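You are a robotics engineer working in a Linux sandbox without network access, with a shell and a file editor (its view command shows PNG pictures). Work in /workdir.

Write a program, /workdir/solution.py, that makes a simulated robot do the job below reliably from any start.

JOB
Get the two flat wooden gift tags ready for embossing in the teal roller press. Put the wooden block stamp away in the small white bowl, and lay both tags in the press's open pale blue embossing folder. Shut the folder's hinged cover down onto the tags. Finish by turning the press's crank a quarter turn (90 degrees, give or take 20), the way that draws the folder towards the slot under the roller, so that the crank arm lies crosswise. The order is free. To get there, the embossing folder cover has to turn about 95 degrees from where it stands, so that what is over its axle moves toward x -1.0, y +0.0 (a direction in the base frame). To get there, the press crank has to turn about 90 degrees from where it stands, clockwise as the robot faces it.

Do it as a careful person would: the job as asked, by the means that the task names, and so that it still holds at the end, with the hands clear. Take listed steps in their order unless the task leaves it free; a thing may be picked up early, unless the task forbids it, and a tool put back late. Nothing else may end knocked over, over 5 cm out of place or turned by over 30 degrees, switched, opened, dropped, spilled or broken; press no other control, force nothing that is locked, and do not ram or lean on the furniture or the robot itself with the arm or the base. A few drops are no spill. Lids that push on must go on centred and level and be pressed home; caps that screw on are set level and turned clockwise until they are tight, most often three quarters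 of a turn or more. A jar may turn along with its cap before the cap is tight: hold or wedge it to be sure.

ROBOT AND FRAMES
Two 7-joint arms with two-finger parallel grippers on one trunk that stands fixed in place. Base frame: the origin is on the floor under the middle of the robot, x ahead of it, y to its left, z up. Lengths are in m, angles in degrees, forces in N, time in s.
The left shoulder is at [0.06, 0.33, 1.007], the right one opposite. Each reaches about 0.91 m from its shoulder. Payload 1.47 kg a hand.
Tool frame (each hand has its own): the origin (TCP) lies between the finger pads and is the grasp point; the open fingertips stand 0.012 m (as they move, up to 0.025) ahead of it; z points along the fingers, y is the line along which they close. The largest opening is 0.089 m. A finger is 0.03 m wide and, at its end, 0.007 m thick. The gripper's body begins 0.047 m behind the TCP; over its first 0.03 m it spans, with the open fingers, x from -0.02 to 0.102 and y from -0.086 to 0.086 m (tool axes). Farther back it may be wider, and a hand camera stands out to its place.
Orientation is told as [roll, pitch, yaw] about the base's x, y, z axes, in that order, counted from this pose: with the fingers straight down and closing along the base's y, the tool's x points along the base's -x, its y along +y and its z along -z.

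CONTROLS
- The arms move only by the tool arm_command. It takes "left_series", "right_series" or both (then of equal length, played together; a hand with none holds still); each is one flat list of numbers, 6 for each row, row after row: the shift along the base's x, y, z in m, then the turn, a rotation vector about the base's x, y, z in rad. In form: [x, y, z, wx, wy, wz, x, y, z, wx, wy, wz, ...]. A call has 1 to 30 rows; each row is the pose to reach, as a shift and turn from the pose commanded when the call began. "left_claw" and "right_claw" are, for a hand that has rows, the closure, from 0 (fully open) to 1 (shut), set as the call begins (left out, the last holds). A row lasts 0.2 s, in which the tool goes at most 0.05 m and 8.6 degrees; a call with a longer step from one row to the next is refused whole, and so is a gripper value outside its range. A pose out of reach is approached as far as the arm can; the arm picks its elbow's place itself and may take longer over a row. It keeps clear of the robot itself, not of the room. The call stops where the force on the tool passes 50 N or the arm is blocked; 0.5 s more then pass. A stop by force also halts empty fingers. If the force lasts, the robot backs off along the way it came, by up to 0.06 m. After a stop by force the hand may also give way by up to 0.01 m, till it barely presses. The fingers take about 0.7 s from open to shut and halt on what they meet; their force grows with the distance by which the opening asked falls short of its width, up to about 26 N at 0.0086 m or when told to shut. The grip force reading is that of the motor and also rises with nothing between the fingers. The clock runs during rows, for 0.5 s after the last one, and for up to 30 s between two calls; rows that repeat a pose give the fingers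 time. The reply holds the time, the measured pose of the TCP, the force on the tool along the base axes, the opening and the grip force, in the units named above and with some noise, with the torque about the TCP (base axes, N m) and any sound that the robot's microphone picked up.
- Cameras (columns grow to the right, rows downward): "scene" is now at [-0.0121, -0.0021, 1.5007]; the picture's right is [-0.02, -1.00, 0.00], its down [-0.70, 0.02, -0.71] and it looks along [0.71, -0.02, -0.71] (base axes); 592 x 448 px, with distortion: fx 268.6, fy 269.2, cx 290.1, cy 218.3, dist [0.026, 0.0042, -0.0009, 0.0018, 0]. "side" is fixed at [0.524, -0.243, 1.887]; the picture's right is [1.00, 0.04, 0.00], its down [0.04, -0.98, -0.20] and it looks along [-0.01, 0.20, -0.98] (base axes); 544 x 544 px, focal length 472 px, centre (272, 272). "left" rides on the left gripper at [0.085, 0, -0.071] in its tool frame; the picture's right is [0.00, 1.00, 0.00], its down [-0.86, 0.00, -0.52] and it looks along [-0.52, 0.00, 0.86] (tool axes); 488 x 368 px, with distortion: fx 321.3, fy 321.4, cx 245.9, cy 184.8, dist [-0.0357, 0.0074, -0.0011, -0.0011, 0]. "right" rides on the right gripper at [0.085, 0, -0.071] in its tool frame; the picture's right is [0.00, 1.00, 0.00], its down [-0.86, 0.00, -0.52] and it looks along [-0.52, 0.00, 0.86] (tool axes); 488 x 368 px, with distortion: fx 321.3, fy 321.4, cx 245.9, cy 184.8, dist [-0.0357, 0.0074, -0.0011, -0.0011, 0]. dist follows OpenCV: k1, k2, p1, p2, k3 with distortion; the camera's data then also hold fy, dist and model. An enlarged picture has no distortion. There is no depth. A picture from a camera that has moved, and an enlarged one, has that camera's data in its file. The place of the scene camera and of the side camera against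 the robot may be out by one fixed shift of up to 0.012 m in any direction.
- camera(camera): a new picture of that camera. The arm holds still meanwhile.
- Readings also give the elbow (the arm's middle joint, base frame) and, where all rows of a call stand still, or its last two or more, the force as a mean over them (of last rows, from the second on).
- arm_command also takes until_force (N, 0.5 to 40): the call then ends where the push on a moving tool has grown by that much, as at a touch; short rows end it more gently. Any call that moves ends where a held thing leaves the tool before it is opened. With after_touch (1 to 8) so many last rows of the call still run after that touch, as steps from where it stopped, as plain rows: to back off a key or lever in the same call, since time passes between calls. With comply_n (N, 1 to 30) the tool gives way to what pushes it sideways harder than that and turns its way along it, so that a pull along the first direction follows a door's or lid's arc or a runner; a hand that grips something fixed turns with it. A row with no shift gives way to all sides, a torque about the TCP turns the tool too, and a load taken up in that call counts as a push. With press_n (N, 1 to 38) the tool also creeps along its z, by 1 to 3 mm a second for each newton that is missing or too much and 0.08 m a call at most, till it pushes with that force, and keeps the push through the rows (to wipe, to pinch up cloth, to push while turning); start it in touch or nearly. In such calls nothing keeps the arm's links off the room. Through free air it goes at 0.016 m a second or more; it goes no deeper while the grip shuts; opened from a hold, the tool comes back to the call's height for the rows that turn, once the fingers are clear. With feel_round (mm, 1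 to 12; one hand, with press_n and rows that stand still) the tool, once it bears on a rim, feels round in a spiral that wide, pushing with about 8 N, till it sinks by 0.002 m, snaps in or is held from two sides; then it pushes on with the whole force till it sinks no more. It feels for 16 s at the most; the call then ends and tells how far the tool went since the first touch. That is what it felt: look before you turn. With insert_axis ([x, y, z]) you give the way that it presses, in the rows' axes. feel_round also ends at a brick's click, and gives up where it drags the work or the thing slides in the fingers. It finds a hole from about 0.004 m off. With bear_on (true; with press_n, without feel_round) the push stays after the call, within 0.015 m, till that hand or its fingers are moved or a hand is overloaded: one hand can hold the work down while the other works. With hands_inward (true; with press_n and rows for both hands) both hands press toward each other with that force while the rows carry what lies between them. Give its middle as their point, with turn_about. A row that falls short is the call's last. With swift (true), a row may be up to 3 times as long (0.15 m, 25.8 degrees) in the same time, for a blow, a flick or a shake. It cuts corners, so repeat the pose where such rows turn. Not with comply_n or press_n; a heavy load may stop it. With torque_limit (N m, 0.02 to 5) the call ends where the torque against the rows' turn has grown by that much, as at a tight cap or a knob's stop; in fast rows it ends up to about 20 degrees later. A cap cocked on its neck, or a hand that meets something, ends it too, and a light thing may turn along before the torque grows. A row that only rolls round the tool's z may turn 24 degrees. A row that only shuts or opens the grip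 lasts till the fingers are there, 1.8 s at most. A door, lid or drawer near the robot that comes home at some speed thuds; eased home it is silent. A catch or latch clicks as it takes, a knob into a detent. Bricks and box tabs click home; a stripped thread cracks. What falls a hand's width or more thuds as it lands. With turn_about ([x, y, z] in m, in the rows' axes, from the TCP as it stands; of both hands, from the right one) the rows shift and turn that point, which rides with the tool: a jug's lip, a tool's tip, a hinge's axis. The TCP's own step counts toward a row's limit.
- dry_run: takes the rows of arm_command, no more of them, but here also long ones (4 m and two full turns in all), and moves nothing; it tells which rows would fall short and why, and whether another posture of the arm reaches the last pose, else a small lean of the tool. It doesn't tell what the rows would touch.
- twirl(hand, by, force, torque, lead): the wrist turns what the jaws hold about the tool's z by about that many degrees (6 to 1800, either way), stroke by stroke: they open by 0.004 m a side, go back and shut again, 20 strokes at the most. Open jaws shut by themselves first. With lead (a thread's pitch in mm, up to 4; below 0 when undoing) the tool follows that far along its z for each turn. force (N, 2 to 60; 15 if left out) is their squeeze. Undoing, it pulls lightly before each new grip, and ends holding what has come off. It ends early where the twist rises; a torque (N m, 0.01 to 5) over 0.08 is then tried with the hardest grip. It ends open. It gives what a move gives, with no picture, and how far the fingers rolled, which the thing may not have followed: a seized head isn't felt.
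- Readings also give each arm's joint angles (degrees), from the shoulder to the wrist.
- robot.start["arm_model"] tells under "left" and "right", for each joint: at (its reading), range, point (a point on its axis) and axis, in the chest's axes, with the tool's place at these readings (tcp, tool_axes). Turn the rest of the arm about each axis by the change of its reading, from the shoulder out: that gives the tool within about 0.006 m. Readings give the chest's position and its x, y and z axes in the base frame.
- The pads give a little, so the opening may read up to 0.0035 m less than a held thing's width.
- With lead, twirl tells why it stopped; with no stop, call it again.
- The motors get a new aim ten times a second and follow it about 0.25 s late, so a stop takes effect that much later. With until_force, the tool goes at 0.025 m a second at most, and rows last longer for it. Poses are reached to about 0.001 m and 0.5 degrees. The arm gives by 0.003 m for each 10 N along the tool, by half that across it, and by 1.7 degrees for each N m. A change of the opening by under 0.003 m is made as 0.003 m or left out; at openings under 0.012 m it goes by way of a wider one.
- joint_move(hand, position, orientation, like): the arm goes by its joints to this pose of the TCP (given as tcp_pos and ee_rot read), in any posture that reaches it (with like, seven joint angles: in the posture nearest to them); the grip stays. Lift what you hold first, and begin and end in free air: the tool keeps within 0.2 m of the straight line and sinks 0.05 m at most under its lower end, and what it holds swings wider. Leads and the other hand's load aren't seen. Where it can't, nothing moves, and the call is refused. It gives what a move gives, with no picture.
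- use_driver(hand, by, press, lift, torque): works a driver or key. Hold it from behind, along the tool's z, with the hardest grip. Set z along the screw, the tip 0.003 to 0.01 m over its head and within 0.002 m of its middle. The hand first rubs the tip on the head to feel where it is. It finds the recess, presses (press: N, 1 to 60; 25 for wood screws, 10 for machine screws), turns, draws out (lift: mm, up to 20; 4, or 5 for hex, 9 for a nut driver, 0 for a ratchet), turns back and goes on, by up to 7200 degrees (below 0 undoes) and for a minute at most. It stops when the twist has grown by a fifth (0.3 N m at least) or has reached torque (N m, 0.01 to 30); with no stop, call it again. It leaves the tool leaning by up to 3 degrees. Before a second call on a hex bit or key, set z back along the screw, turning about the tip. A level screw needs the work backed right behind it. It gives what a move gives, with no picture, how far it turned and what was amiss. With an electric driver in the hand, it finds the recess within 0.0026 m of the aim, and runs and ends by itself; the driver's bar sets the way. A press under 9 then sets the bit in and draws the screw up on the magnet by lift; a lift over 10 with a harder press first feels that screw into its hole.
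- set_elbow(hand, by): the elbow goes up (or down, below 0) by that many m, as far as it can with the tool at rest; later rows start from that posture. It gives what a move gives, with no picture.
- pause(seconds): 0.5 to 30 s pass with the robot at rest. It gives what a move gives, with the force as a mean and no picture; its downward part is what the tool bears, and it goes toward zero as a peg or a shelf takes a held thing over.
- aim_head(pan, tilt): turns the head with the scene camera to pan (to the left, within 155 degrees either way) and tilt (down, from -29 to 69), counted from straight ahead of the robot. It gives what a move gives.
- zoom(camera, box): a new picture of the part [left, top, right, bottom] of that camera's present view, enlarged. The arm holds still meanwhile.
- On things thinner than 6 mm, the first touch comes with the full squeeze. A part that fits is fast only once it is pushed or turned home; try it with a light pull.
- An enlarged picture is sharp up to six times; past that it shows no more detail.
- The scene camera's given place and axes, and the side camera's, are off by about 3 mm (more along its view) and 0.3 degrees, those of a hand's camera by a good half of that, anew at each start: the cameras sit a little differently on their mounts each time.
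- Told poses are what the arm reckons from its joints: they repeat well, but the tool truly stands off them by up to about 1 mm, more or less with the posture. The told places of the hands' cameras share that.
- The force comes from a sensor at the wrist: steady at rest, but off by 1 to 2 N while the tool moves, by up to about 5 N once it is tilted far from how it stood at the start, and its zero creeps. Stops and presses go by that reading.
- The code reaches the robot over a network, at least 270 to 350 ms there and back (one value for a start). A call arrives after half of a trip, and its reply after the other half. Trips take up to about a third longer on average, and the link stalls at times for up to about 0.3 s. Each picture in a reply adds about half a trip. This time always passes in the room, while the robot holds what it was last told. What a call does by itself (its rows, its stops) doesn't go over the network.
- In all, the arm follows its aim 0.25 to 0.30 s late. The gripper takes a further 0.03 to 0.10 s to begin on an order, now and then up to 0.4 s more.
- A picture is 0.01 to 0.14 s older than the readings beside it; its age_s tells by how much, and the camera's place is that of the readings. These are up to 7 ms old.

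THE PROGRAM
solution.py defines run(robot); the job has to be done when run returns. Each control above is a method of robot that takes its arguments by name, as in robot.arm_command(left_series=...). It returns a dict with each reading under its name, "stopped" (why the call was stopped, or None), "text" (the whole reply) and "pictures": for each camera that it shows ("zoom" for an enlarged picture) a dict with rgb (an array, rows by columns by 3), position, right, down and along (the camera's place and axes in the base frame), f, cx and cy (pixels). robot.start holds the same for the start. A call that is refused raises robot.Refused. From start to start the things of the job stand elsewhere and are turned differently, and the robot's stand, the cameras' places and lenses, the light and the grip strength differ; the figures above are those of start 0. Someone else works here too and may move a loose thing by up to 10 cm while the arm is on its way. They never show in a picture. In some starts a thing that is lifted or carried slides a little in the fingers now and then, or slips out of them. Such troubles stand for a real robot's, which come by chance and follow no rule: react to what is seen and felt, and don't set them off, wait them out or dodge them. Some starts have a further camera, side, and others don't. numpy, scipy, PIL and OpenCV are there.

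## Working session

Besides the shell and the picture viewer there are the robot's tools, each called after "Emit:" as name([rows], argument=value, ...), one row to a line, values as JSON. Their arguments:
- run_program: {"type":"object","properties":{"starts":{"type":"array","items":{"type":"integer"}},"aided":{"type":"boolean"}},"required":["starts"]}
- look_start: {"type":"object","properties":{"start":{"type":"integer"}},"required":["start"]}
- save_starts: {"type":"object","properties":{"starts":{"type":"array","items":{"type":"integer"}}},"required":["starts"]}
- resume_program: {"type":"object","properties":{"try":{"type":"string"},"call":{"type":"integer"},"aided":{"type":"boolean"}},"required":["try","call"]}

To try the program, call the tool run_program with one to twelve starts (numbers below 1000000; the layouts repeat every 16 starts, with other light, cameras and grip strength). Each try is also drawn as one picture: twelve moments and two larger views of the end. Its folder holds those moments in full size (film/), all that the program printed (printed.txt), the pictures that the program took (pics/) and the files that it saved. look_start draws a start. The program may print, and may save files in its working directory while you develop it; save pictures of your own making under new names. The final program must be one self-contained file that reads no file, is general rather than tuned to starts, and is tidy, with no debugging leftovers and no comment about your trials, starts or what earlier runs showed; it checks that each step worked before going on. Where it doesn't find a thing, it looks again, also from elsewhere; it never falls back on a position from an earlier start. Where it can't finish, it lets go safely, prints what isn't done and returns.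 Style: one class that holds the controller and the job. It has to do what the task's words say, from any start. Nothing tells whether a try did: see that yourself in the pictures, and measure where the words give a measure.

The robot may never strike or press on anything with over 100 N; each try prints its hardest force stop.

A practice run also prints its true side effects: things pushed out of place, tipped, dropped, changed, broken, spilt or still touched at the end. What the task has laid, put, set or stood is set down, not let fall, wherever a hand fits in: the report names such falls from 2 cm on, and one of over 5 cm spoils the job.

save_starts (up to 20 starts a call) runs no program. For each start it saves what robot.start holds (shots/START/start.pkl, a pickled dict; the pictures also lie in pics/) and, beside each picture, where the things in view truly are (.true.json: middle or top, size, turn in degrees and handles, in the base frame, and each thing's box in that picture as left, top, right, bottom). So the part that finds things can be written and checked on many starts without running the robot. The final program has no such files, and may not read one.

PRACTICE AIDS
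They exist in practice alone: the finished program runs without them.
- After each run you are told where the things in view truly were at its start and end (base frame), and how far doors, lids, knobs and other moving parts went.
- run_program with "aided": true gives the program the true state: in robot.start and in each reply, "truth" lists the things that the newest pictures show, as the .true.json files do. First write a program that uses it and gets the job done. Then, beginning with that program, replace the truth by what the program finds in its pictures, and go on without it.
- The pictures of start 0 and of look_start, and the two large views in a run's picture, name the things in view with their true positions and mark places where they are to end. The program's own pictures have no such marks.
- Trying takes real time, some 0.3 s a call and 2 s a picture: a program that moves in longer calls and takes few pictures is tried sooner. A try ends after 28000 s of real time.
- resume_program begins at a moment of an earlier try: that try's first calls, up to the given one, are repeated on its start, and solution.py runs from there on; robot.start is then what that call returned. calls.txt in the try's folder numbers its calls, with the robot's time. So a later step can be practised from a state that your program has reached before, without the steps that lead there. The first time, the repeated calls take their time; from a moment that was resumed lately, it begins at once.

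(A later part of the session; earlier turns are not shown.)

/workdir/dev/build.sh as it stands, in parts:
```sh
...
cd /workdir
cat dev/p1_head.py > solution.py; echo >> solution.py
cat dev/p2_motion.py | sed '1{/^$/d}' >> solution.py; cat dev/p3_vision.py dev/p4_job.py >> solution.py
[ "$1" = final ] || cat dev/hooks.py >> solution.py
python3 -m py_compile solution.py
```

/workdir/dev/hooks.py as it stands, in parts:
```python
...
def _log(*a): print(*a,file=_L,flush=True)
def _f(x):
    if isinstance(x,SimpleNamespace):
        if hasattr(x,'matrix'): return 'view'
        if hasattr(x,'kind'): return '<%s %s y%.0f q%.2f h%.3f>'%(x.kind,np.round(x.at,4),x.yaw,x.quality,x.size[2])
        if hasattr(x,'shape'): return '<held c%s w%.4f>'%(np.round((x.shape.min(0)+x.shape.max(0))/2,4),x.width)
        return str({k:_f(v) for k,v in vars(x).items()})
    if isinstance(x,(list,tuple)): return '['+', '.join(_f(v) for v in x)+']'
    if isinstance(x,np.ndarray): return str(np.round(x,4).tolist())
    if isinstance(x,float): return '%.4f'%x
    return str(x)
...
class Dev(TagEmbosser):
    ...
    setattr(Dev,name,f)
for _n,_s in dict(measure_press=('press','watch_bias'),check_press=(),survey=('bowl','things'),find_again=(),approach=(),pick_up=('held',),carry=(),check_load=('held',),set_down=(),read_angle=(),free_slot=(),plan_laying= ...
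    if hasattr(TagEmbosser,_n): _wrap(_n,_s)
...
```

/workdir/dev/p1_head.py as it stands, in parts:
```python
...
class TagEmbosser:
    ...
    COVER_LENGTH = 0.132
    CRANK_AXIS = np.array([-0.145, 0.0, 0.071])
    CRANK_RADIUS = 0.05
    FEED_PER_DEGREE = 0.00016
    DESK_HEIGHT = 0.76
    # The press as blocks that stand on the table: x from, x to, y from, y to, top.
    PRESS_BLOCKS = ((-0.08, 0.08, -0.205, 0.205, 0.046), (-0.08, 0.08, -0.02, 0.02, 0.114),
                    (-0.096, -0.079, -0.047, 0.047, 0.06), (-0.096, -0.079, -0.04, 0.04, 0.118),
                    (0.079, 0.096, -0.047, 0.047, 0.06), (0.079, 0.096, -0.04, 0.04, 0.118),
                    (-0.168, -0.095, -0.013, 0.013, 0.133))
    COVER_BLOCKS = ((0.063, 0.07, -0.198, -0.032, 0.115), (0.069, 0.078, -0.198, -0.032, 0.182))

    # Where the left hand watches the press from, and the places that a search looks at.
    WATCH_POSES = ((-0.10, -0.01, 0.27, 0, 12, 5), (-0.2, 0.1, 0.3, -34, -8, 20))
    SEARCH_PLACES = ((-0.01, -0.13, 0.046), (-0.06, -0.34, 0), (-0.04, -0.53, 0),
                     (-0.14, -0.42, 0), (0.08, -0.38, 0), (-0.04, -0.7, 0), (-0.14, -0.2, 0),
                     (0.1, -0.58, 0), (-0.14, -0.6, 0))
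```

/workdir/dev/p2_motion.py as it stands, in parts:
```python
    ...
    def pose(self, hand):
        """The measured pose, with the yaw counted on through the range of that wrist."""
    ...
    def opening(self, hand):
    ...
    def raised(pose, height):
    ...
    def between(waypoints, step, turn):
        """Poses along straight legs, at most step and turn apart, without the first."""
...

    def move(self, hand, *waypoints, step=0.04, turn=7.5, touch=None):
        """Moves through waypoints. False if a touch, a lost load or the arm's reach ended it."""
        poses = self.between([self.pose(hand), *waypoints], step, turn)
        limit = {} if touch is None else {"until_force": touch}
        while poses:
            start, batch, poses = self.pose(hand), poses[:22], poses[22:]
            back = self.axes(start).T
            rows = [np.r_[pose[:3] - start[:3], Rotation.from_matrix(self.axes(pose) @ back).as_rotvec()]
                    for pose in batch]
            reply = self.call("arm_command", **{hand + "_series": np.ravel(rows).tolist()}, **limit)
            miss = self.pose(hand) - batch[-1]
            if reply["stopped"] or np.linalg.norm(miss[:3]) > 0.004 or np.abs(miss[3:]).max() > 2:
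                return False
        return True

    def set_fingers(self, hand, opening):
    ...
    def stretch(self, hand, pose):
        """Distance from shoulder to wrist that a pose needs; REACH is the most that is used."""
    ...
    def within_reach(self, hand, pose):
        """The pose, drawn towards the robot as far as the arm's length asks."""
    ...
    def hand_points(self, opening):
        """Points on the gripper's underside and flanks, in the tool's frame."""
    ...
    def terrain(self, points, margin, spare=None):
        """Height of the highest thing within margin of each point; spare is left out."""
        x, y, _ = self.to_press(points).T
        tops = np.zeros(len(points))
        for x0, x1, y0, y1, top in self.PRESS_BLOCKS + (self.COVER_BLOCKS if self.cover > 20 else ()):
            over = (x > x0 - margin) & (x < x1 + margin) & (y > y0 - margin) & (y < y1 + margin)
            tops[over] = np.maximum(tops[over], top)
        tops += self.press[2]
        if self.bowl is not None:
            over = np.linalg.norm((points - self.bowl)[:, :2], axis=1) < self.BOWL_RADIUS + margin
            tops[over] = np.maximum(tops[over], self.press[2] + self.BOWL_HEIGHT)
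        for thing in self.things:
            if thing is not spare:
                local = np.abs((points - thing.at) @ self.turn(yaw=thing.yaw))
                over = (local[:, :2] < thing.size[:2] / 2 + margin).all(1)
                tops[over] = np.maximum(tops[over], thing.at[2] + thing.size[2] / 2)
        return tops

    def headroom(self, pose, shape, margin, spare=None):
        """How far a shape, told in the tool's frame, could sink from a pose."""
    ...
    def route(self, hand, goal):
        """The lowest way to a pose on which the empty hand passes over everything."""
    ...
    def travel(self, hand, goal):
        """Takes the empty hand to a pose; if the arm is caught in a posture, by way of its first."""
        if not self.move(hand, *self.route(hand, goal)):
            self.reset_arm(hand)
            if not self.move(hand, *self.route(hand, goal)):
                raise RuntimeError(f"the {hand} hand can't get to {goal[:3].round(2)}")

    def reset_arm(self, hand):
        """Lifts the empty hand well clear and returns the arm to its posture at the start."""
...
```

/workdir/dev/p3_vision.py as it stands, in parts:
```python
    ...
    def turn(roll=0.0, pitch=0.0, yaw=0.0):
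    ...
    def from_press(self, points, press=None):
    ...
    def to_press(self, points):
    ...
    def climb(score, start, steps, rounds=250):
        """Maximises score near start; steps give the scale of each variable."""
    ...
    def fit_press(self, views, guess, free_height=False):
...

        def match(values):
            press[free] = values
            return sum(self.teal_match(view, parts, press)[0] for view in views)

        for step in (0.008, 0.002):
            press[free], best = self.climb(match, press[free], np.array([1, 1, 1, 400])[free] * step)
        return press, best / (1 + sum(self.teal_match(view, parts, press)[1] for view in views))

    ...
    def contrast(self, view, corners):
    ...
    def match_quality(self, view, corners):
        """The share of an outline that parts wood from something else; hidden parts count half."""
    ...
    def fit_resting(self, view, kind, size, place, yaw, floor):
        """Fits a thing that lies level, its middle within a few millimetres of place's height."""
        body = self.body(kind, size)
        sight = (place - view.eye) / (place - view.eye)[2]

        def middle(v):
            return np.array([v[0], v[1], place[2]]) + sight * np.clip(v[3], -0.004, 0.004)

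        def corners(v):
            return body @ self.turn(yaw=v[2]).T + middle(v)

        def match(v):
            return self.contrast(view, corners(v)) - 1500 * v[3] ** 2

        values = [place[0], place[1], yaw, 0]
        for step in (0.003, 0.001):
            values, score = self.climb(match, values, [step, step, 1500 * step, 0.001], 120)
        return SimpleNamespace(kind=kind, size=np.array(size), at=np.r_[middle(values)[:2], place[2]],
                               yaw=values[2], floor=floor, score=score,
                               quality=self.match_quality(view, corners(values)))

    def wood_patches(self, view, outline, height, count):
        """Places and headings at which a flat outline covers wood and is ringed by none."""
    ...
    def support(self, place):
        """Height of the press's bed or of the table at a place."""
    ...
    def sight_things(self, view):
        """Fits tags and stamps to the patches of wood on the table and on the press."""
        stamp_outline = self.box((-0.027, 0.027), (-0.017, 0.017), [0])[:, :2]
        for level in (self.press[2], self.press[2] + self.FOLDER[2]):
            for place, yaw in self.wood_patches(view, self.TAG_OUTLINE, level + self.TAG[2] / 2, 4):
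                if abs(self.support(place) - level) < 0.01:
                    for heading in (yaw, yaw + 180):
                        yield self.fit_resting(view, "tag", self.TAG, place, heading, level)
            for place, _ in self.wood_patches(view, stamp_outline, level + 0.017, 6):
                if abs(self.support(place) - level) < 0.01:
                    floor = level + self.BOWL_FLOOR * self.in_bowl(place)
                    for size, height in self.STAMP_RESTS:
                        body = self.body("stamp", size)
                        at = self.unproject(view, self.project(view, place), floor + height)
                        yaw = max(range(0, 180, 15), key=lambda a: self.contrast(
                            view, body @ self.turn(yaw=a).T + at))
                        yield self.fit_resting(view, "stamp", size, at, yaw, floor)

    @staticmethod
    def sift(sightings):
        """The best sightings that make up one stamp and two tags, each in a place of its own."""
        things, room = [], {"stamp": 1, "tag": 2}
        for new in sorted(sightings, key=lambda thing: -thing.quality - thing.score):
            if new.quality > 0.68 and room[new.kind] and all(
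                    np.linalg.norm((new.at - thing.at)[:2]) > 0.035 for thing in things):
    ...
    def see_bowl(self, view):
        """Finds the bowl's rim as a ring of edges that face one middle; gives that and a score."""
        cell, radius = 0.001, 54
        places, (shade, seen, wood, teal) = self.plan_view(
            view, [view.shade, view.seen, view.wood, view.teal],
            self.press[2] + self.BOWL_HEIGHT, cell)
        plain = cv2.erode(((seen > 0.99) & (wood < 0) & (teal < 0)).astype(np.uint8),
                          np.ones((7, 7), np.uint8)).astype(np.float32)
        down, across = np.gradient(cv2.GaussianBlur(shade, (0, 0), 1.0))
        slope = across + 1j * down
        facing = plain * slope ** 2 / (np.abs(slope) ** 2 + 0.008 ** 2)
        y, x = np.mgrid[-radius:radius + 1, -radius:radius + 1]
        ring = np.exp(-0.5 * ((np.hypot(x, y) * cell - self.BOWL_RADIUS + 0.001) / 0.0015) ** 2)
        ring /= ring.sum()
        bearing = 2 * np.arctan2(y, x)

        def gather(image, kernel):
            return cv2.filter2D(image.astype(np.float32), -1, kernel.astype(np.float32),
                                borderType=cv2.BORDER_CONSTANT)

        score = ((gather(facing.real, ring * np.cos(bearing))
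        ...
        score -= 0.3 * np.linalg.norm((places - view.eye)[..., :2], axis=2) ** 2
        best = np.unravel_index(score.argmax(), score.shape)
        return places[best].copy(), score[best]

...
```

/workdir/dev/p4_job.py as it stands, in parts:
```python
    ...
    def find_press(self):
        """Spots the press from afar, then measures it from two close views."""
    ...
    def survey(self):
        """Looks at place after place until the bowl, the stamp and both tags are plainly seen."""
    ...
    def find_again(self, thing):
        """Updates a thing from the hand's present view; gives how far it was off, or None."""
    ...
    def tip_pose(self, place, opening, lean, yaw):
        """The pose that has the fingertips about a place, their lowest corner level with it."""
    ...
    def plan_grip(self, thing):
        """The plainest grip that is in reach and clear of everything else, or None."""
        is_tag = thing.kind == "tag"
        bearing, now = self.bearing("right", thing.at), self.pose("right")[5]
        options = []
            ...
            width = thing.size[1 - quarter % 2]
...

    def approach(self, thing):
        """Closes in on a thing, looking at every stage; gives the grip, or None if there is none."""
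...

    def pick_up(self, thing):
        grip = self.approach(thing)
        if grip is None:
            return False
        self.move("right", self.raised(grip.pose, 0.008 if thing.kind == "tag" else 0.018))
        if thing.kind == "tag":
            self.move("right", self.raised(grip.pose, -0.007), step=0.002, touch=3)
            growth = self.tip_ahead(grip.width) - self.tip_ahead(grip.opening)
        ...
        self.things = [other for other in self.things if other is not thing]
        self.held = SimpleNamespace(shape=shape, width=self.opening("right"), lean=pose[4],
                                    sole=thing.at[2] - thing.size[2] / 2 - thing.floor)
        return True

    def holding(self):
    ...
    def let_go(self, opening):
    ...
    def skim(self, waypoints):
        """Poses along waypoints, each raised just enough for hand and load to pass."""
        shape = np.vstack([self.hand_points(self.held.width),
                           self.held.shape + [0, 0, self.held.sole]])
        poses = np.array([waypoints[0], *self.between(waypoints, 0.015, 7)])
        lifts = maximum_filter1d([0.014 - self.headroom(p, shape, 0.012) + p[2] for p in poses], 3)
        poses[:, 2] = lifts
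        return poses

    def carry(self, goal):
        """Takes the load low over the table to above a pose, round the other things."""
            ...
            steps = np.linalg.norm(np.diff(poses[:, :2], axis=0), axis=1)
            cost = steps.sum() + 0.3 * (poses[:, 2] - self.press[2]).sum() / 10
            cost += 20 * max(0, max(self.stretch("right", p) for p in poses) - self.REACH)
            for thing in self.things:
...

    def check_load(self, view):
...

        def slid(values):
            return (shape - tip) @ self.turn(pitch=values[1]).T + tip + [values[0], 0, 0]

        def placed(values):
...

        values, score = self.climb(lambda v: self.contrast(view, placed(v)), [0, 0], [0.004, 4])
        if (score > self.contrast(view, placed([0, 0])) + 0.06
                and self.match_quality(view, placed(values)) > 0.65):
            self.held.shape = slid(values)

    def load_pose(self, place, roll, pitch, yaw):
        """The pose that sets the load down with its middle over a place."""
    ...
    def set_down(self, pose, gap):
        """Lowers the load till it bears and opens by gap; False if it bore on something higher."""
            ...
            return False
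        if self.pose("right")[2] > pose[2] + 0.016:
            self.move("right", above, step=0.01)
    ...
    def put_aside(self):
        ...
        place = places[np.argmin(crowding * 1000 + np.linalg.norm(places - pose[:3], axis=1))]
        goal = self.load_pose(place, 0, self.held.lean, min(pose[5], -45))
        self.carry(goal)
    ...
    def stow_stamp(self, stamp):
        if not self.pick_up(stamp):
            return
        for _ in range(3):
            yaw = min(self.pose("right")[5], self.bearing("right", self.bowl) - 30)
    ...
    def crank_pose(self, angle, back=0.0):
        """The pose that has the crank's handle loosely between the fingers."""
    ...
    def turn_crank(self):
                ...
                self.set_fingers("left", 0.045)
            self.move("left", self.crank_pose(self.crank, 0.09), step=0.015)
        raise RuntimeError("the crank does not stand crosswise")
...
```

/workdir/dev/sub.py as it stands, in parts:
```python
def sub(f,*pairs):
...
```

```bash
cd /workdir; python3 - <<'EOF'
import sys,re; sys.path.insert(0,'dev')
from sub import sub
sub('dev/p1_head.py',
(''', (0.079, 0.096, -0.04, 0.04, 0.118),
                    (-0.168, -0.095, -0.013, 0.013, 0.133))''',''', (0.079, 0.096, -0.04, 0.04, 0.118))'''))
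sub('dev/p2_motion.py',
("step=0.04, turn=7.5, touch=None):","step=0.04, turn=7.5, **force):"),
('''        limit = {} if touch is None else {"until_force": touch}
''',''),
("**limit)","**force)"),
('''        for x0, x1, y0, y1, top in self.PRESS_BLOCKS + (self.COVER_BLOCKS if self.cover > 20 else ()):
''','''        _, side, up = self.turn(roll=self.crank) @ [0, 0, self.CRANK_RADIUS]
        crank = (-0.168, -0.095, min(side, 0) - 0.013, max(side, 0) + 0.013, max(up, 0) + 0.083)
        cover = self.COVER_BLOCKS if self.cover > 20 else ()
        for x0, x1, y0, y1, top in (*self.PRESS_BLOCKS, *cover, crank):
'''),
('''        if not self.move(hand, *self.route(hand, goal)):
            self.reset_arm(hand)
''','''        if np.allclose(self.pose(hand), goal, rtol=0, atol=[0.0015] * 3 + [1] * 3):
            return
        if not self.move(hand, *self.route(hand, goal)):
            self.reset_arm(hand)
'''))
sub('dev/p3_vision.py',
('''                               yaw=values[2], floor=floor, score=score,
                               quality=self.match_quality(view, corners(values)))
''','''                               yaw=values[2], floor=floor, downhill=None, score=score,
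                               quality=self.match_quality(view, corners(values)))

    def fit_leaning(self, view, place, downhill):
        """Fits a tag that has one edge on the table and the other up against something."""
        body, axis = self.body("tag", self.TAG), np.cross([0, 0, 1], downhill)

        def corners(v):
            tilt = Rotation.from_rotvec(axis * np.radians(np.clip(v[3], 15, 75)))
            points = tilt.apply(body @ self.turn(yaw=v[2]).T)
            return points + [v[0], v[1], self.press[2] - points[:, 2].min()]

        def match(v):
            return self.contrast(view, corners(v))

        values = max(([place[0], place[1], yaw, tilt]
                      for yaw, tilt in product(range(0, 360, 15), (25, 40, 55))), key=match)
        for step in (0.004, 0.0015):
            values, score = self.climb(match, values, [step, step, 1500 * step, 2000 * step], 120)
        return SimpleNamespace(kind="tag", size=self.TAG, at=corners(values).mean(0), yaw=values[2],
                               floor=self.press[2], downhill=downhill, score=score - 0.05,
                               quality=self.match_quality(view, corners(values)))
'''),
('''                        yield self.fit_resting(view, "stamp", size, at, yaw, floor)
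''','''                        yield self.fit_resting(view, "stamp", size, at, yaw, floor)
        ways = np.array([self.turn(yaw=yaw)[:, 0] for yaw in range(0, 360, 5)])
        for place, _ in self.wood_patches(view, stamp_outline, self.press[2] + 0.022, 6):
            walled = self.terrain(place + 0.045 * ways, 0) > self.press[2] + 0.03
            if 0.1 < walled.mean() < 0.5:
                uphill = walled @ ways
                yield self.fit_leaning(view, place, -uphill / np.linalg.norm(uphill))
'''),
('''        best = np.unravel_index''','''        score[(np.abs(self.to_press(places)[..., :2]) < [0.11, 0.235]).all(2)] = 0
        best = np.unravel_index'''),
("< 0.022\n","< 0.03\n"))
s=open('dev/p4_job.py').read().replace("touch=","until_force="); open('dev/p4_job.py','w').write(s)
sub('dev/p4_job.py',
('''        is_tag = thing.kind == "tag"
        bearing,''','''        if thing.downhill is not None:
            return None
        is_tag = thing.kind == "tag"
        bearing,'''),
('''    def approach(self, thing):''','''    def plan_drag(self, thing):
        """Fingertip poses that slide a thing to where it offers a grip, or None."""
        home, shape = thing.at, self.hand_points(0)
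        top = home + [0, 0, thing.size[2] / 2]
        if thing.downhill is not None:
            shifts = [0.06 * thing.downhill]
        else:
            shifts = [length * self.turn(yaw=yaw)[:, 0]
                      for length in (0.03, 0.05, 0.08, 0.12) for yaw in range(0, 360, 30)]
            shifts = [shift for shift in shifts if self.slide_helps(thing, shift)]
        bearing = self.bearing("right", home)
        stances = sorted(product(bearing - np.arange(30, 300, 15), range(-30, 31, 5)),
                         key=lambda stance: abs(stance[1]) + abs(stance[0] - bearing) / 50)
        for shift, (yaw, lean) in product(shifts, stances):
            poses = [self.tip_pose(top + share * shift, 0, lean, yaw) for share in (0, 0.5, 1)]
            if all(self.stretch("right", self.raised(pose, 0.02)) < self.REACH
                   and self.headroom(pose, shape, 0.003, thing) > -0.001 for pose in poses):
                return poses
        return None

    def slide_helps(self, thing, shift):
        """Whether a shift is free, keeps a thing on its support and leads to a grip with room."""
        home = thing.at
        try:
            for share in (0.3, 0.65, 1.0):
                thing.at = home + share * shift
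                if (self.terrain(self.corners(thing), 0, thing).max() > thing.floor + 0.002
                        or self.support(thing.at + 0.3 * shift) < thing.floor - 0.01
                        or self.to_press(thing.at)[0] < min(-0.1, self.to_press(home)[0])):
                    return False
            grip = self.plan_grip(thing)
            return grip is not None and grip.opening > grip.width + 0.015
        finally:
            thing.at = home

    def drag(self, thing):
        """Slides a thing out of a tight spot under the shut fingers."""
        for _ in range(3):
            poses = self.plan_drag(thing)
            if poses is None:
                return
            self.travel("right", self.within_reach("right", self.raised(poses[0], 0.08)))
            miss = self.find_again(thing)
            if miss is None:
                return
            if miss < 0.006:
                self.set_fingers("right", 0)
                self.travel("right", self.raised(poses[0], 0.02))
                self.move("right", self.raised(poses[0], -0.012), step=0.003, until_force=3)
                goal = self.pose("right") + poses[2] - poses[0]
                self.move("right", goal, step=0.004, press_n=4)
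                self.move("right", self.raised(self.pose("right"), 0.025), step=0.01)
                return

    def approach(self, thing):'''),
('''        if grip is None:
            return False
        self.move("right", self.raised(grip.pose, 0.008''','''        if grip is None:
            if self.plan_grip(thing) is None:
                self.drag(thing)
            return False
        self.move("right", self.raised(grip.pose, 0.008'''),
('''        self.held = SimpleNamespace(shape=shape, width=self.opening("right"), lean=pose[4],
                                    sole=''','''        self.held = SimpleNamespace(kind=thing.kind, shape=shape, width=self.opening("right"),
                                    lean=pose[4], sole='''),
('''        """Poses along waypoints, each raised just enough for hand and load to pass."""
''','''        """Poses along waypoints, each raised just enough for hand and load to pass.

        The stamp can sag in the fingers, so it gets more room, and it stays above the bowl's rim.
        """
'''),
('''        lifts = maximum_filter1d([0.014 - self.headroom(p, shape, 0.012) + p[2] for p in poses], 3)
        poses[:, 2] = lifts
        return poses
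''','''        heights = [pose[2] - self.headroom(pose, shape, 0.012) for pose in poses]
        poses[:, 2] = maximum_filter1d(heights, 3) + 0.014
        if self.held.kind == "stamp":
            over_rim = self.load_pose([0, 0, self.press[2] + self.BOWL_HEIGHT], *poses[0, 3:])[2]
            poses[:, 2] = np.maximum(poses[:, 2] + 0.008, over_rim + 0.027)
        return poses
'''),
("self.between(waypoints, 0.015, 7)","self.between(waypoints, 0.02, 7.4)"),
('''            cost = steps.sum() + 0.3 * (poses[:, 2] - self.press[2]).sum() / 10
''','''            cost = steps.sum() + 0.01 * len(poses) + 3 * np.abs(np.diff(poses[:, 2])).sum()
'''),
('''            return (shape - tip) @ self.turn(pitch=values[1]).T + tip + [values[0], 0, 0]
''','''            return (shape - tip) @ self.turn(pitch=values[2]).T + tip + [values[0], 0, values[1]]
'''),
('''        values, score = self.climb(lambda v: self.contrast(view, placed(v)), [0, 0], [0.004, 4])
        if (score > self.contrast(view, placed([0, 0])) + 0.06
                and self.match_quality(view, placed(values)) > 0.65):
''','''        def match(values):
            return self.contrast(view, placed(values))

        values, score = max((self.climb(match, [0, sag, 0], [0.004, 0.003, 4]) for sag in (0, 0.01)),
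                            key=lambda fit: fit[1])
        if score > match([0, 0, 0]) + 0.06 and self.match_quality(view, placed(values)) > 0.65:
'''),
("pose[2] + 0.016:","pose[2] + 0.022:"),
('''        goal = self.load_pose(place, 0, self.held.lean, min(pose[5], -45))''','''        goal = self.load_pose(place, 0, self.held.lean, min(pose[5], self.bearing("right", place) - 30))'''),
('''        if not self.pick_up(stamp):
            return
''','''        """Sets the stamp in the bowl, unless it is held end to end: the fingers would wedge there."""
        if not self.pick_up(stamp) or self.held.width > 0.04:
            return
'''),
("self.crank_pose(self.crank, 0.09), step=0.015)","self.crank_pose(self.crank, 0.045), step=0.015)"))
sub('dev/hooks.py',("drag=(),","drag=(),plan_drag=(),put_aside=(),"),
("'<%s %s y%.0f q%.2f h%.3f>'%(x.kind,np.round(x.at,4),x.yaw,x.quality,x.size[2])","'<%s %s y%.0f q%.2f h%.3f%s>'%(x.kind,np.round(x.at,4),x.yaw,x.quality,x.size[2],'' if x.downhill is None else ' LEAN%s'%x.downhill.round(1))"),
("hasattr(x,'kind')","hasattr(x,'quality')"))
EOF
cat > dev/scen.py <<'EOF'


# ======== dev scenarios: make trouble on purpose, then run the job ========
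def _get(d,kind,i=0):
    for _ in range(3):
        d.survey()
        t=[t for t in d.things if t.kind==kind and (kind=='stamp' or t.floor<.78)]
        t=sorted(t,key=lambda t:-t.at[1])[min(i,len(t)-1)]
        if d.pick_up(t): return True
def _put(d,place,roll,pitch,yaw,drop=0):
    goal=d.load_pose(d.from_press(place),roll,pitch,yaw)
    d.carry(goal)
    if not d.holding(): return
    if drop: d.move('right',d.raised(goal,drop),step=.01); d.let_go(d.held.width+.008)
    else: d.set_down(goal,.006)
def run(robot):
    d=Dev(robot)
    try:
        d.find_press()
        SCEN(d)
        _log('=== scenario set up')
        d.run()
    except Exception: _log(_tb.format_exc()); print(_tb.format_exc()[-600:])
    print('clock',d.state['clock'],'pics',d.n,'calls',d.k)
EOF
cat > dev/scen1.py <<'EOF'
def SCEN(d):
    _get(d,'tag',0); _put(d,[0,-.214,.046],0,0,0,drop=.014)
    d.survey()
    t=[t for t in d.things if t.kind=='stamp'][0]
    d.plan_drag=lambda th:[d.tip_pose(th.at+[0,0,.0095]+np.array([.042,.05,0])*k,0,-20,0) for k in (0,.5,1)]
    d.drag(t); del d.plan_drag
EOF
dev/build.sh; cat dev/scen.py dev/scen1.py >> solution.py; python3 dev/t_grip.py | head -3
```

```text
0.61 0.15 90Traceback (most recent call last):
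  File "/workdir/dev/t_grip.py", line 13, in <module>
    g=e.plan_grip(t); row+='.' if g is None else ('w' if g.width<.04 else 'L')
  File "<string>", line 661, in plan_grip
AttributeError: 'types.SimpleNamespace' object has no attribute 'downhill'
```

Emit:
run_program(starts=[12], aided=true)

```text
start 12: the program ran to its end; ended at 175 s after 84 calls; force stops 0; side effects: thanks stamp is still touched; gift tag1 is still touched; plywood gift tag was let fall 2 cm into its place; picture: runs/009_start12/film.png
truly, at the start (base frame, m): wood block stamp middle [0.598, 0.035, 0.819], turned -90.0 degrees; bead dish middle [0.64, -0.376, 0.776], turned 120.0 degrees; plywood gift tag middle [0.643, -0.155, 0.761], turned -140.0 degrees; embossing folder top [0.608, 0.035, 0.806], turned -90.0 degrees; plywood gift tag middle [0.483, -0.207, 0.761], turned 95.0 degrees; embossing folder cover middle [0.68, 0.035, 0.876], turned to 95.0 degrees (shut 0.0, open 99.0); press crank middle [0.484, 0.15, 0.863], turned to 0.0 degrees (shut 0.0, open 360.0)
truly, at the end (base frame, m): wood block stamp middle [0.599, 0.031, 0.82], turned -93.0 degrees; bead dish middle [0.64, -0.376, 0.776], turned 120.0 degrees; plywood gift tag middle [0.037, -0.023, 0.741], turned -2.0 degrees; embossing folder top [0.608, 0.035, 0.806], turned -90.0 degrees; plywood gift tag middle [0.483, -0.207, 0.761], turned 95.0 degrees; embossing folder cover middle [0.68, 0.035, 0.876], turned to 95.1 degrees (shut 0.0, open 99.0); press crank middle [0.484, 0.15, 0.863], turned to 0.2 degrees (shut 0.0, open 360.0); press bed middle [0.61, 0.035, 0.8], slid to 0.0 (shut 0.0, open 0.23); press roller middle [0.61, 0.15, 0.831], turned to 0.1 degrees (shut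 0.0, open 360.0); embossing press middle [0.61, 0.15, 0.819], turned -90.0 degrees; cream card middle [0.79, -0.095, 0.76], its own corners [[0.718, -0.15, 0.76], [0.866, -0.145, 0.76], [0.862, -0.04, 0.76], [0.714, -0.045, 0.76]], 100% lying open; eraser middle [0.935, -0.08, 0.766], turned -75.0 degrees; punch plunger middle [0.759, 0.37, 0.8], slid to -0.0 (shut 0.0, open 0.016); punch lever middle [0.791, 0.37, 0.808], turned to -9.0 degrees (shut -9.0, open 2.0); circle punch middle [0.791, 0.37, 0.784], turned -90.0 degrees
truly, parts that move: embossing folder cover turns from 0 (shut) to 99 (open) degrees: 95 at the start, 95 to 95.1 on the way, 95.1 at the end; press crank turns from 0 (shut) to 360 (open) degrees: 0 at the start, 0 to 0.2 on the way, 0.2 at the end; press roller turns from 0 (shut) to 360 (open) degrees: 0 at the start, 0 to 0.1 on the way, 0.1 at the end; press bed slides from 0 (shut) to 230 (open) mm: 0 at the start, 0 to 0 on the way, 0 at the end; punch plunger slides from 0 (shut) to 16 (open) mm: -0 at the start, -0 to -0 on the way, -0 at the end; punch lever turns from -9 (shut) to 2 (open) degrees: -9 at the start, -9 to -9 on the way, -9 at the end
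~~~~~~~~~~~^^^^^^^^^^^^^
  File "solution.py", line 822, in carry
    poses = self.skim([start, via, goal])
  File "solution.py", line 810, in skim
    over_rim = self.load_pose([0, 0, self.press[2] + self.BOWL_HEIGHT], *poses[0, 3:])[2]
               ~~~~~~~~~~~~~~^^^^^^^^^^^^^^^^^^^^^^^^^^^^^^^^^^^^^^^^^^^^^^^^^^^^^^^^^
  File "solution.py", line 858, in load_pose
    pose[:3] = place - [middle[0], middle[1], points[:, 2].min() - self.held.sole]
               ~~~~~~^~~~~~~~~~~~~~~~~~~~~~~~~~~~~~~~~~~~~~~~~~~~~~~~~~~~~~~~~~~~~
TypeError: unsupported operand type(s) for -: 'list' and 'list'

clock 174.7 pics 30 calls 84
```

```bash
cd /workdir; python3 dev/brief.py runs/009*
```

```text
009_start12 S4:s.00t.99t.00 pickT !#22an: row 20 (row 20: the arm would meet the robot's body; short by 0.006 m and 0.0 degrees) carryFAIL !#23 can: row 2 (row 2: the arm would meet the robot's body; short by 0.006 m and 0.0 degrees) S15:s.00t.00t.71 drag S28:s.00t.00t.69 pickS !TracebackTraceback (most recent call last): !if    if not self.carry(self.load_pose(self.bowl + short, 0, self.held.lean, yaw)):
```

```bash
cd /workdir; cat dev/build.sh; wc -l dev/*.py; cat dev/p1_head.py; cat dev/p2_motion.py
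```

```text
#!/bin/sh
cd /workdir
cat dev/p1_head.py > solution.py; echo >> solution.py
cat dev/p2_motion.py | sed '1{/^$/d}' >> solution.py; cat dev/p3_vision.py dev/p4_job.py >> solution.py
[ "$1" = final ] || cat dev/hooks.py >> solution.py
python3 -m py_compile solution.py
   36 dev/base.py
   19 dev/brief.py
   28 dev/cal.py
   24 dev/chroma.py
   24 dev/geo.py
   54 dev/hooks.py
   14 dev/maps.py
   10 dev/mont.py
   57 dev/p1_head.py
  174 dev/p2_motion.py
  349 dev/p3_vision.py
  456 dev/p4_job.py
   24 dev/scen.py
    6 dev/scen1.py
    6 dev/sub.py
   15 dev/t_grip.py
   14 dev/t_stamp.py
   27 dev/tv.py
   19 dev/tv2.py
 1356 total
"""Readies two plywood gift tags for embossing in a roller press.

The right hand puts the stamp in the bowl, lays the tags side by side in the folder and eases
the cover down. The left hand watches the press with its camera and turns the crank at the end.
A pose is [x, y, z, roll, pitch, yaw] of the TCP, in metres and degrees.
"""
from itertools import product
from types import SimpleNamespace

import cv2
import numpy as np
from scipy.ndimage import map_coordinates, maximum_filter1d
from scipy.optimize import minimize
from scipy.spatial.transform import Rotation


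class TagEmbosser:
    # Robot. The finger tables run over OPENINGS.
    DOWN = np.diag([-1.0, 1.0, -1.0])
    OPENINGS = [0.0, 0.018, 0.0308, 0.0439, 0.0527, 0.0619, 0.0707, 0.0799, 0.0887]
    CLOSURES = [1.0, 0.8, 0.65, 0.5, 0.4, 0.3, 0.2, 0.1, 0.0]
    TIP_AHEAD = [0.025, 0.0258, 0.0253, 0.024, 0.0227, 0.0211, 0.0188, 0.016, 0.013]
    KNUCKLE_OUT = [0.052, 0.059, 0.064, 0.069, 0.072, 0.076, 0.079, 0.083, 0.086]
    WIDE = 0.0887
    LENS = np.array([0.085, 0.0, -0.071])
    REACH = 0.635
    REST = np.array([0.38, -0.38, 1.13, 0, 0, -45])

    # Loose things. A tag's outline runs about its middle, with the hole end at +x. The stamp may
    # rest on three faces, each told by the size of its wood and the height of the wood's middle.
    TAG = np.array([0.09, 0.056, 0.003])
    TAG_OUTLINE = np.array([[-0.045, -0.028], [0.0295, -0.028], [0.045, -0.0125],
                            [0.045, 0.0125], [0.0295, 0.028], [-0.045, 0.028]])
    STAMP_RESTS = (((0.052, 0.031, 0.019), 0.017), ((0.052, 0.02, 0.031), 0.016),
                   ((0.031, 0.02, 0.052), 0.027))
    BOWL_RADIUS, BOWL_HEIGHT, BOWL_FLOOR = 0.047, 0.033, 0.004

    # Press, in its own frame: on the table under its middle, x along the roller, y the feed.
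    FOLDER = np.array([-0.002, -0.115, 0.046])
    FOLDER_HALF = np.array([0.062, 0.083])
    HINGE = np.array([0.064, -0.115, 0.048])
    COVER_LENGTH = 0.132
    CRANK_AXIS = np.array([-0.145, 0.0, 0.071])
    CRANK_RADIUS = 0.05
    FEED_PER_DEGREE = 0.00016
    DESK_HEIGHT = 0.76
    # The press as blocks that stand on the table: x from, x to, y from, y to, top.
    PRESS_BLOCKS = ((-0.08, 0.08, -0.205, 0.205, 0.046), (-0.08, 0.08, -0.02, 0.02, 0.114),
                    (-0.096, -0.079, -0.047, 0.047, 0.06), (-0.096, -0.079, -0.04, 0.04, 0.118),
                    (0.079, 0.096, -0.047, 0.047, 0.06), (0.079, 0.096, -0.04, 0.04, 0.118))
    COVER_BLOCKS = ((0.063, 0.07, -0.198, -0.032, 0.115), (0.069, 0.078, -0.198, -0.032, 0.182))

    # Where the left hand watches the press from, and the places that a search looks at.
    WATCH_POSES = ((-0.10, -0.01, 0.27, 0, 12, 5), (-0.2, 0.1, 0.3, -34, -8, 20))
    SEARCH_PLACES = ((-0.01, -0.13, 0.046), (-0.06, -0.34, 0), (-0.04, -0.53, 0),
                     (-0.14, -0.42, 0), (0.08, -0.38, 0), (-0.04, -0.7, 0), (-0.14, -0.2, 0),
                     (0.1, -0.58, 0), (-0.14, -0.6, 0))
    def __init__(self, robot):
        self.robot = robot
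        self.state = dict(robot.start)
        self.shoulder = {hand: np.add(model["point"][0], robot.start["chest position"])
                         for hand, model in robot.start["arm_model"].items()}
        self.colour_cast = {}
        self.press = None
        self.cover, self.crank = 95.0, 0.0
        self.watch_bias = np.zeros(4)
        self.bowl, self.things, self.held = None, [], None

    # ---------------------------------------------------------------- the robot

    def call(self, control, **arguments):
        reply = getattr(self.robot, control)(**arguments)
        self.state.update(reply)
        return reply

    def look(self, camera):
        return self.make_view(camera, self.call("camera", camera=camera)["pictures"][camera])

    def pose(self, hand):
        """The measured pose, with the yaw counted on through the range of that wrist."""
        pose = np.r_[self.state[hand + "_tcp_pos"], self.state[hand + "_ee_rot"]]
        lowest = -300 if hand == "right" else -60
        pose[5] = (pose[5] - lowest) % 360 + lowest
        return pose

    def opening(self, hand):
        return self.state[hand + "_opening"]

    def tip_ahead(self, opening):
        return np.interp(opening, self.OPENINGS, self.TIP_AHEAD)

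    @staticmethod
    def raised(pose, height):
        return pose + [0, 0, height, 0, 0, 0]

    @staticmethod
    def between(waypoints, step, turn):
        """Poses along straight legs, at most step and turn apart, without the first."""
        poses = []
        for start, end in zip(waypoints, waypoints[1:]):
            leg = end - start
            count = max(np.linalg.norm(leg[:3]) / step, np.abs(leg[3:]).sum() / turn, 1)
            poses += list(np.linspace(start, end, int(np.ceil(count)) + 1)[1:])
        return poses

    def move(self, hand, *waypoints, step=0.04, turn=7.5, **force):
        """Moves through waypoints. False if a touch, a lost load or the arm's reach ended it."""
        poses = self.between([self.pose(hand), *waypoints], step, turn)
        while poses:
            start, batch, poses = self.pose(hand), poses[:22], poses[22:]
            back = self.axes(start).T
            rows = [np.r_[pose[:3] - start[:3], Rotation.from_matrix(self.axes(pose) @ back).as_rotvec()]
                    for pose in batch]
            reply = self.call("arm_command", **{hand + "_series": np.ravel(rows).tolist()}, **force)
            miss = self.pose(hand) - batch[-1]
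            if reply["stopped"] or np.linalg.norm(miss[:3]) > 0.004 or np.abs(miss[3:]).max() > 2:
                return False
        return True

    def set_fingers(self, hand, opening):
        if opening == 0 or abs(opening - self.opening(hand)) > 0.002:
            closure = float(np.interp(opening, self.OPENINGS, self.CLOSURES))
            self.call("arm_command", **{hand + "_series": [0.0] * 18, hand + "_claw": closure})

    def stretch(self, hand, pose):
        """Distance from shoulder to wrist that a pose needs; REACH is the most that is used."""
        along = self.axes(pose)[:, 2]
        span = pose[:3] - 0.247 * along - self.shoulder[hand]
        axial = span @ along
        return np.hypot(axial, np.linalg.norm(span - axial * along) - 0.076)

    def bearing(self, hand, place):
        x, y = place[:2] - self.shoulder[hand][:2]
        return np.degrees(np.arctan2(y, x))

    def within_reach(self, hand, pose):
        """The pose, drawn towards the robot as far as the arm's length asks."""
        pose = pose.copy()
        while self.stretch(hand, pose) > self.REACH + 0.008 and pose[0] > 0.3:
            pose[0] -= 0.003
        return pose

    def view_pose(self, hand, place, distance):
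        """A pose from which the hand's camera sees a place from above, clear of the fingers."""
        bearing = self.bearing(hand, place)
        yaw = bearing - 45 if hand == "right" else bearing + 45
        for pitch in (15, 8, 0, -8, -16, -24):
            axes = self.axes([0, 0, 0, 0, pitch, yaw])
            tcp = place - axes @ (self.LENS + distance * np.array([-0.39, 0, 0.92]))
            pose = np.r_[tcp, 0, pitch, yaw]
            if self.stretch(hand, pose) < self.REACH - 0.02:
                break
        return self.within_reach(hand, pose)

    # ---------------------------------------------------------------- keeping clear

    def hand_points(self, opening):
        """Points on the gripper's underside and flanks, in the tool's frame."""
        tip, half = self.tip_ahead(opening), opening / 2
        knuckle = np.interp(opening, self.OPENINGS, self.KNUCKLE_OUT)
        slabs = ((-0.015, 0.015, half, half + 0.007, tip),
                 (-0.015, 0.015, half, half + 0.015, tip - 0.011),
                 (-0.01, 0.01, half, (half + 0.02 + knuckle) / 2, tip - 0.038),
                 (-0.01, 0.01, half, knuckle, tip - 0.063),
                 (-0.025, 0.025, 0, 0.052, -0.04), (0.07, 0.106, 0, 0.014, -0.055),
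                 (-0.058, 0.038, 0, 0.02, -0.068), (-0.038, 0.038, 0, 0.052, -0.09),
                 (-0.058, 0.05, 0, 0.052, -0.13), (-0.045, 0.045, 0, 0.045, -0.19))

        def ticks(low, high):
            return np.linspace(low, high, 2 + int((high - low) / 0.014))

        side = np.vstack([self.box(ticks(x0, x1), ticks(y0, y1), [z]) for x0, x1, y0, y1, z in slabs])
        return np.vstack([side, side * [1, -1, 1]])

    def terrain(self, points, margin, spare=None):
        """Height of the highest thing within margin of each point; spare is left out."""
        x, y, _ = self.to_press(points).T
        tops = np.zeros(len(points))
        _, side, up = self.turn(roll=self.crank) @ [0, 0, self.CRANK_RADIUS]
        crank = (-0.168, -0.095, min(side, 0) - 0.013, max(side, 0) + 0.013, max(up, 0) + 0.083)
        cover = self.COVER_BLOCKS if self.cover > 20 else ()
        for x0, x1, y0, y1, top in (*self.PRESS_BLOCKS, *cover, crank):
            over = (x > x0 - margin) & (x < x1 + margin) & (y > y0 - margin) & (y < y1 + margin)
            tops[over] = np.maximum(tops[over], top)
        tops += self.press[2]
        if self.bowl is not None:
            over = np.linalg.norm((points - self.bowl)[:, :2], axis=1) < self.BOWL_RADIUS + margin
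            tops[over] = np.maximum(tops[over], self.press[2] + self.BOWL_HEIGHT)
        for thing in self.things:
            if thing is not spare:
                local = np.abs((points - thing.at) @ self.turn(yaw=thing.yaw))
                over = (local[:, :2] < thing.size[:2] / 2 + margin).all(1)
                tops[over] = np.maximum(tops[over], thing.at[2] + thing.size[2] / 2)
        return tops

    def headroom(self, pose, shape, margin, spare=None):
        """How far a shape, told in the tool's frame, could sink from a pose."""
        points = shape @ self.axes(pose).T + pose[:3]
        return (points[:, 2] - self.terrain(points, margin, spare)).min()

    def route(self, hand, goal):
        """The lowest way to a pose on which the empty hand passes over everything."""
        start, shape = self.pose(hand), self.hand_points(self.opening(hand))
        needed = min(0.02, *(self.headroom(pose, shape, 0.012) - 0.002 for pose in (start, goal)))
        for height in self.press[2] + np.arange(0.04, 0.28, 0.03):
            route = [self.within_reach(hand, self.raised(pose, max(0, height - pose[2])))
                     for pose in (start, goal)] + [goal]
            if all(self.headroom(pose, shape, 0.012) >= needed
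                   for pose in self.between([start, *route], 0.012, 8)):
                break
        return route

    def travel(self, hand, goal):
        """Takes the empty hand to a pose; if the arm is caught in a posture, by way of its first."""
        if np.allclose(self.pose(hand), goal, rtol=0, atol=[0.0015] * 3 + [1] * 3):
            return
        if not self.move(hand, *self.route(hand, goal)):
            self.reset_arm(hand)
            if not self.move(hand, *self.route(hand, goal)):
                raise RuntimeError(f"the {hand} hand can't get to {goal[:3].round(2)}")

    def reset_arm(self, hand):
        """Lifts the empty hand well clear and returns the arm to its posture at the start."""
        start, pose = self.robot.start, self.pose(hand)
        pose[2] = max(pose[2], self.press[2] + 0.3)
        self.move(hand, self.within_reach(hand, pose))
        place = np.multiply(self.REST[:3], [1, 1 if hand == "right" else -1, 1])
        self.call("joint_move", hand=hand, position=place.tolist(),
                  orientation=[0, 0, self.REST[5] * (1 if hand == "right" else -1)],
                  like=start[hand + "_joint angles"])
```

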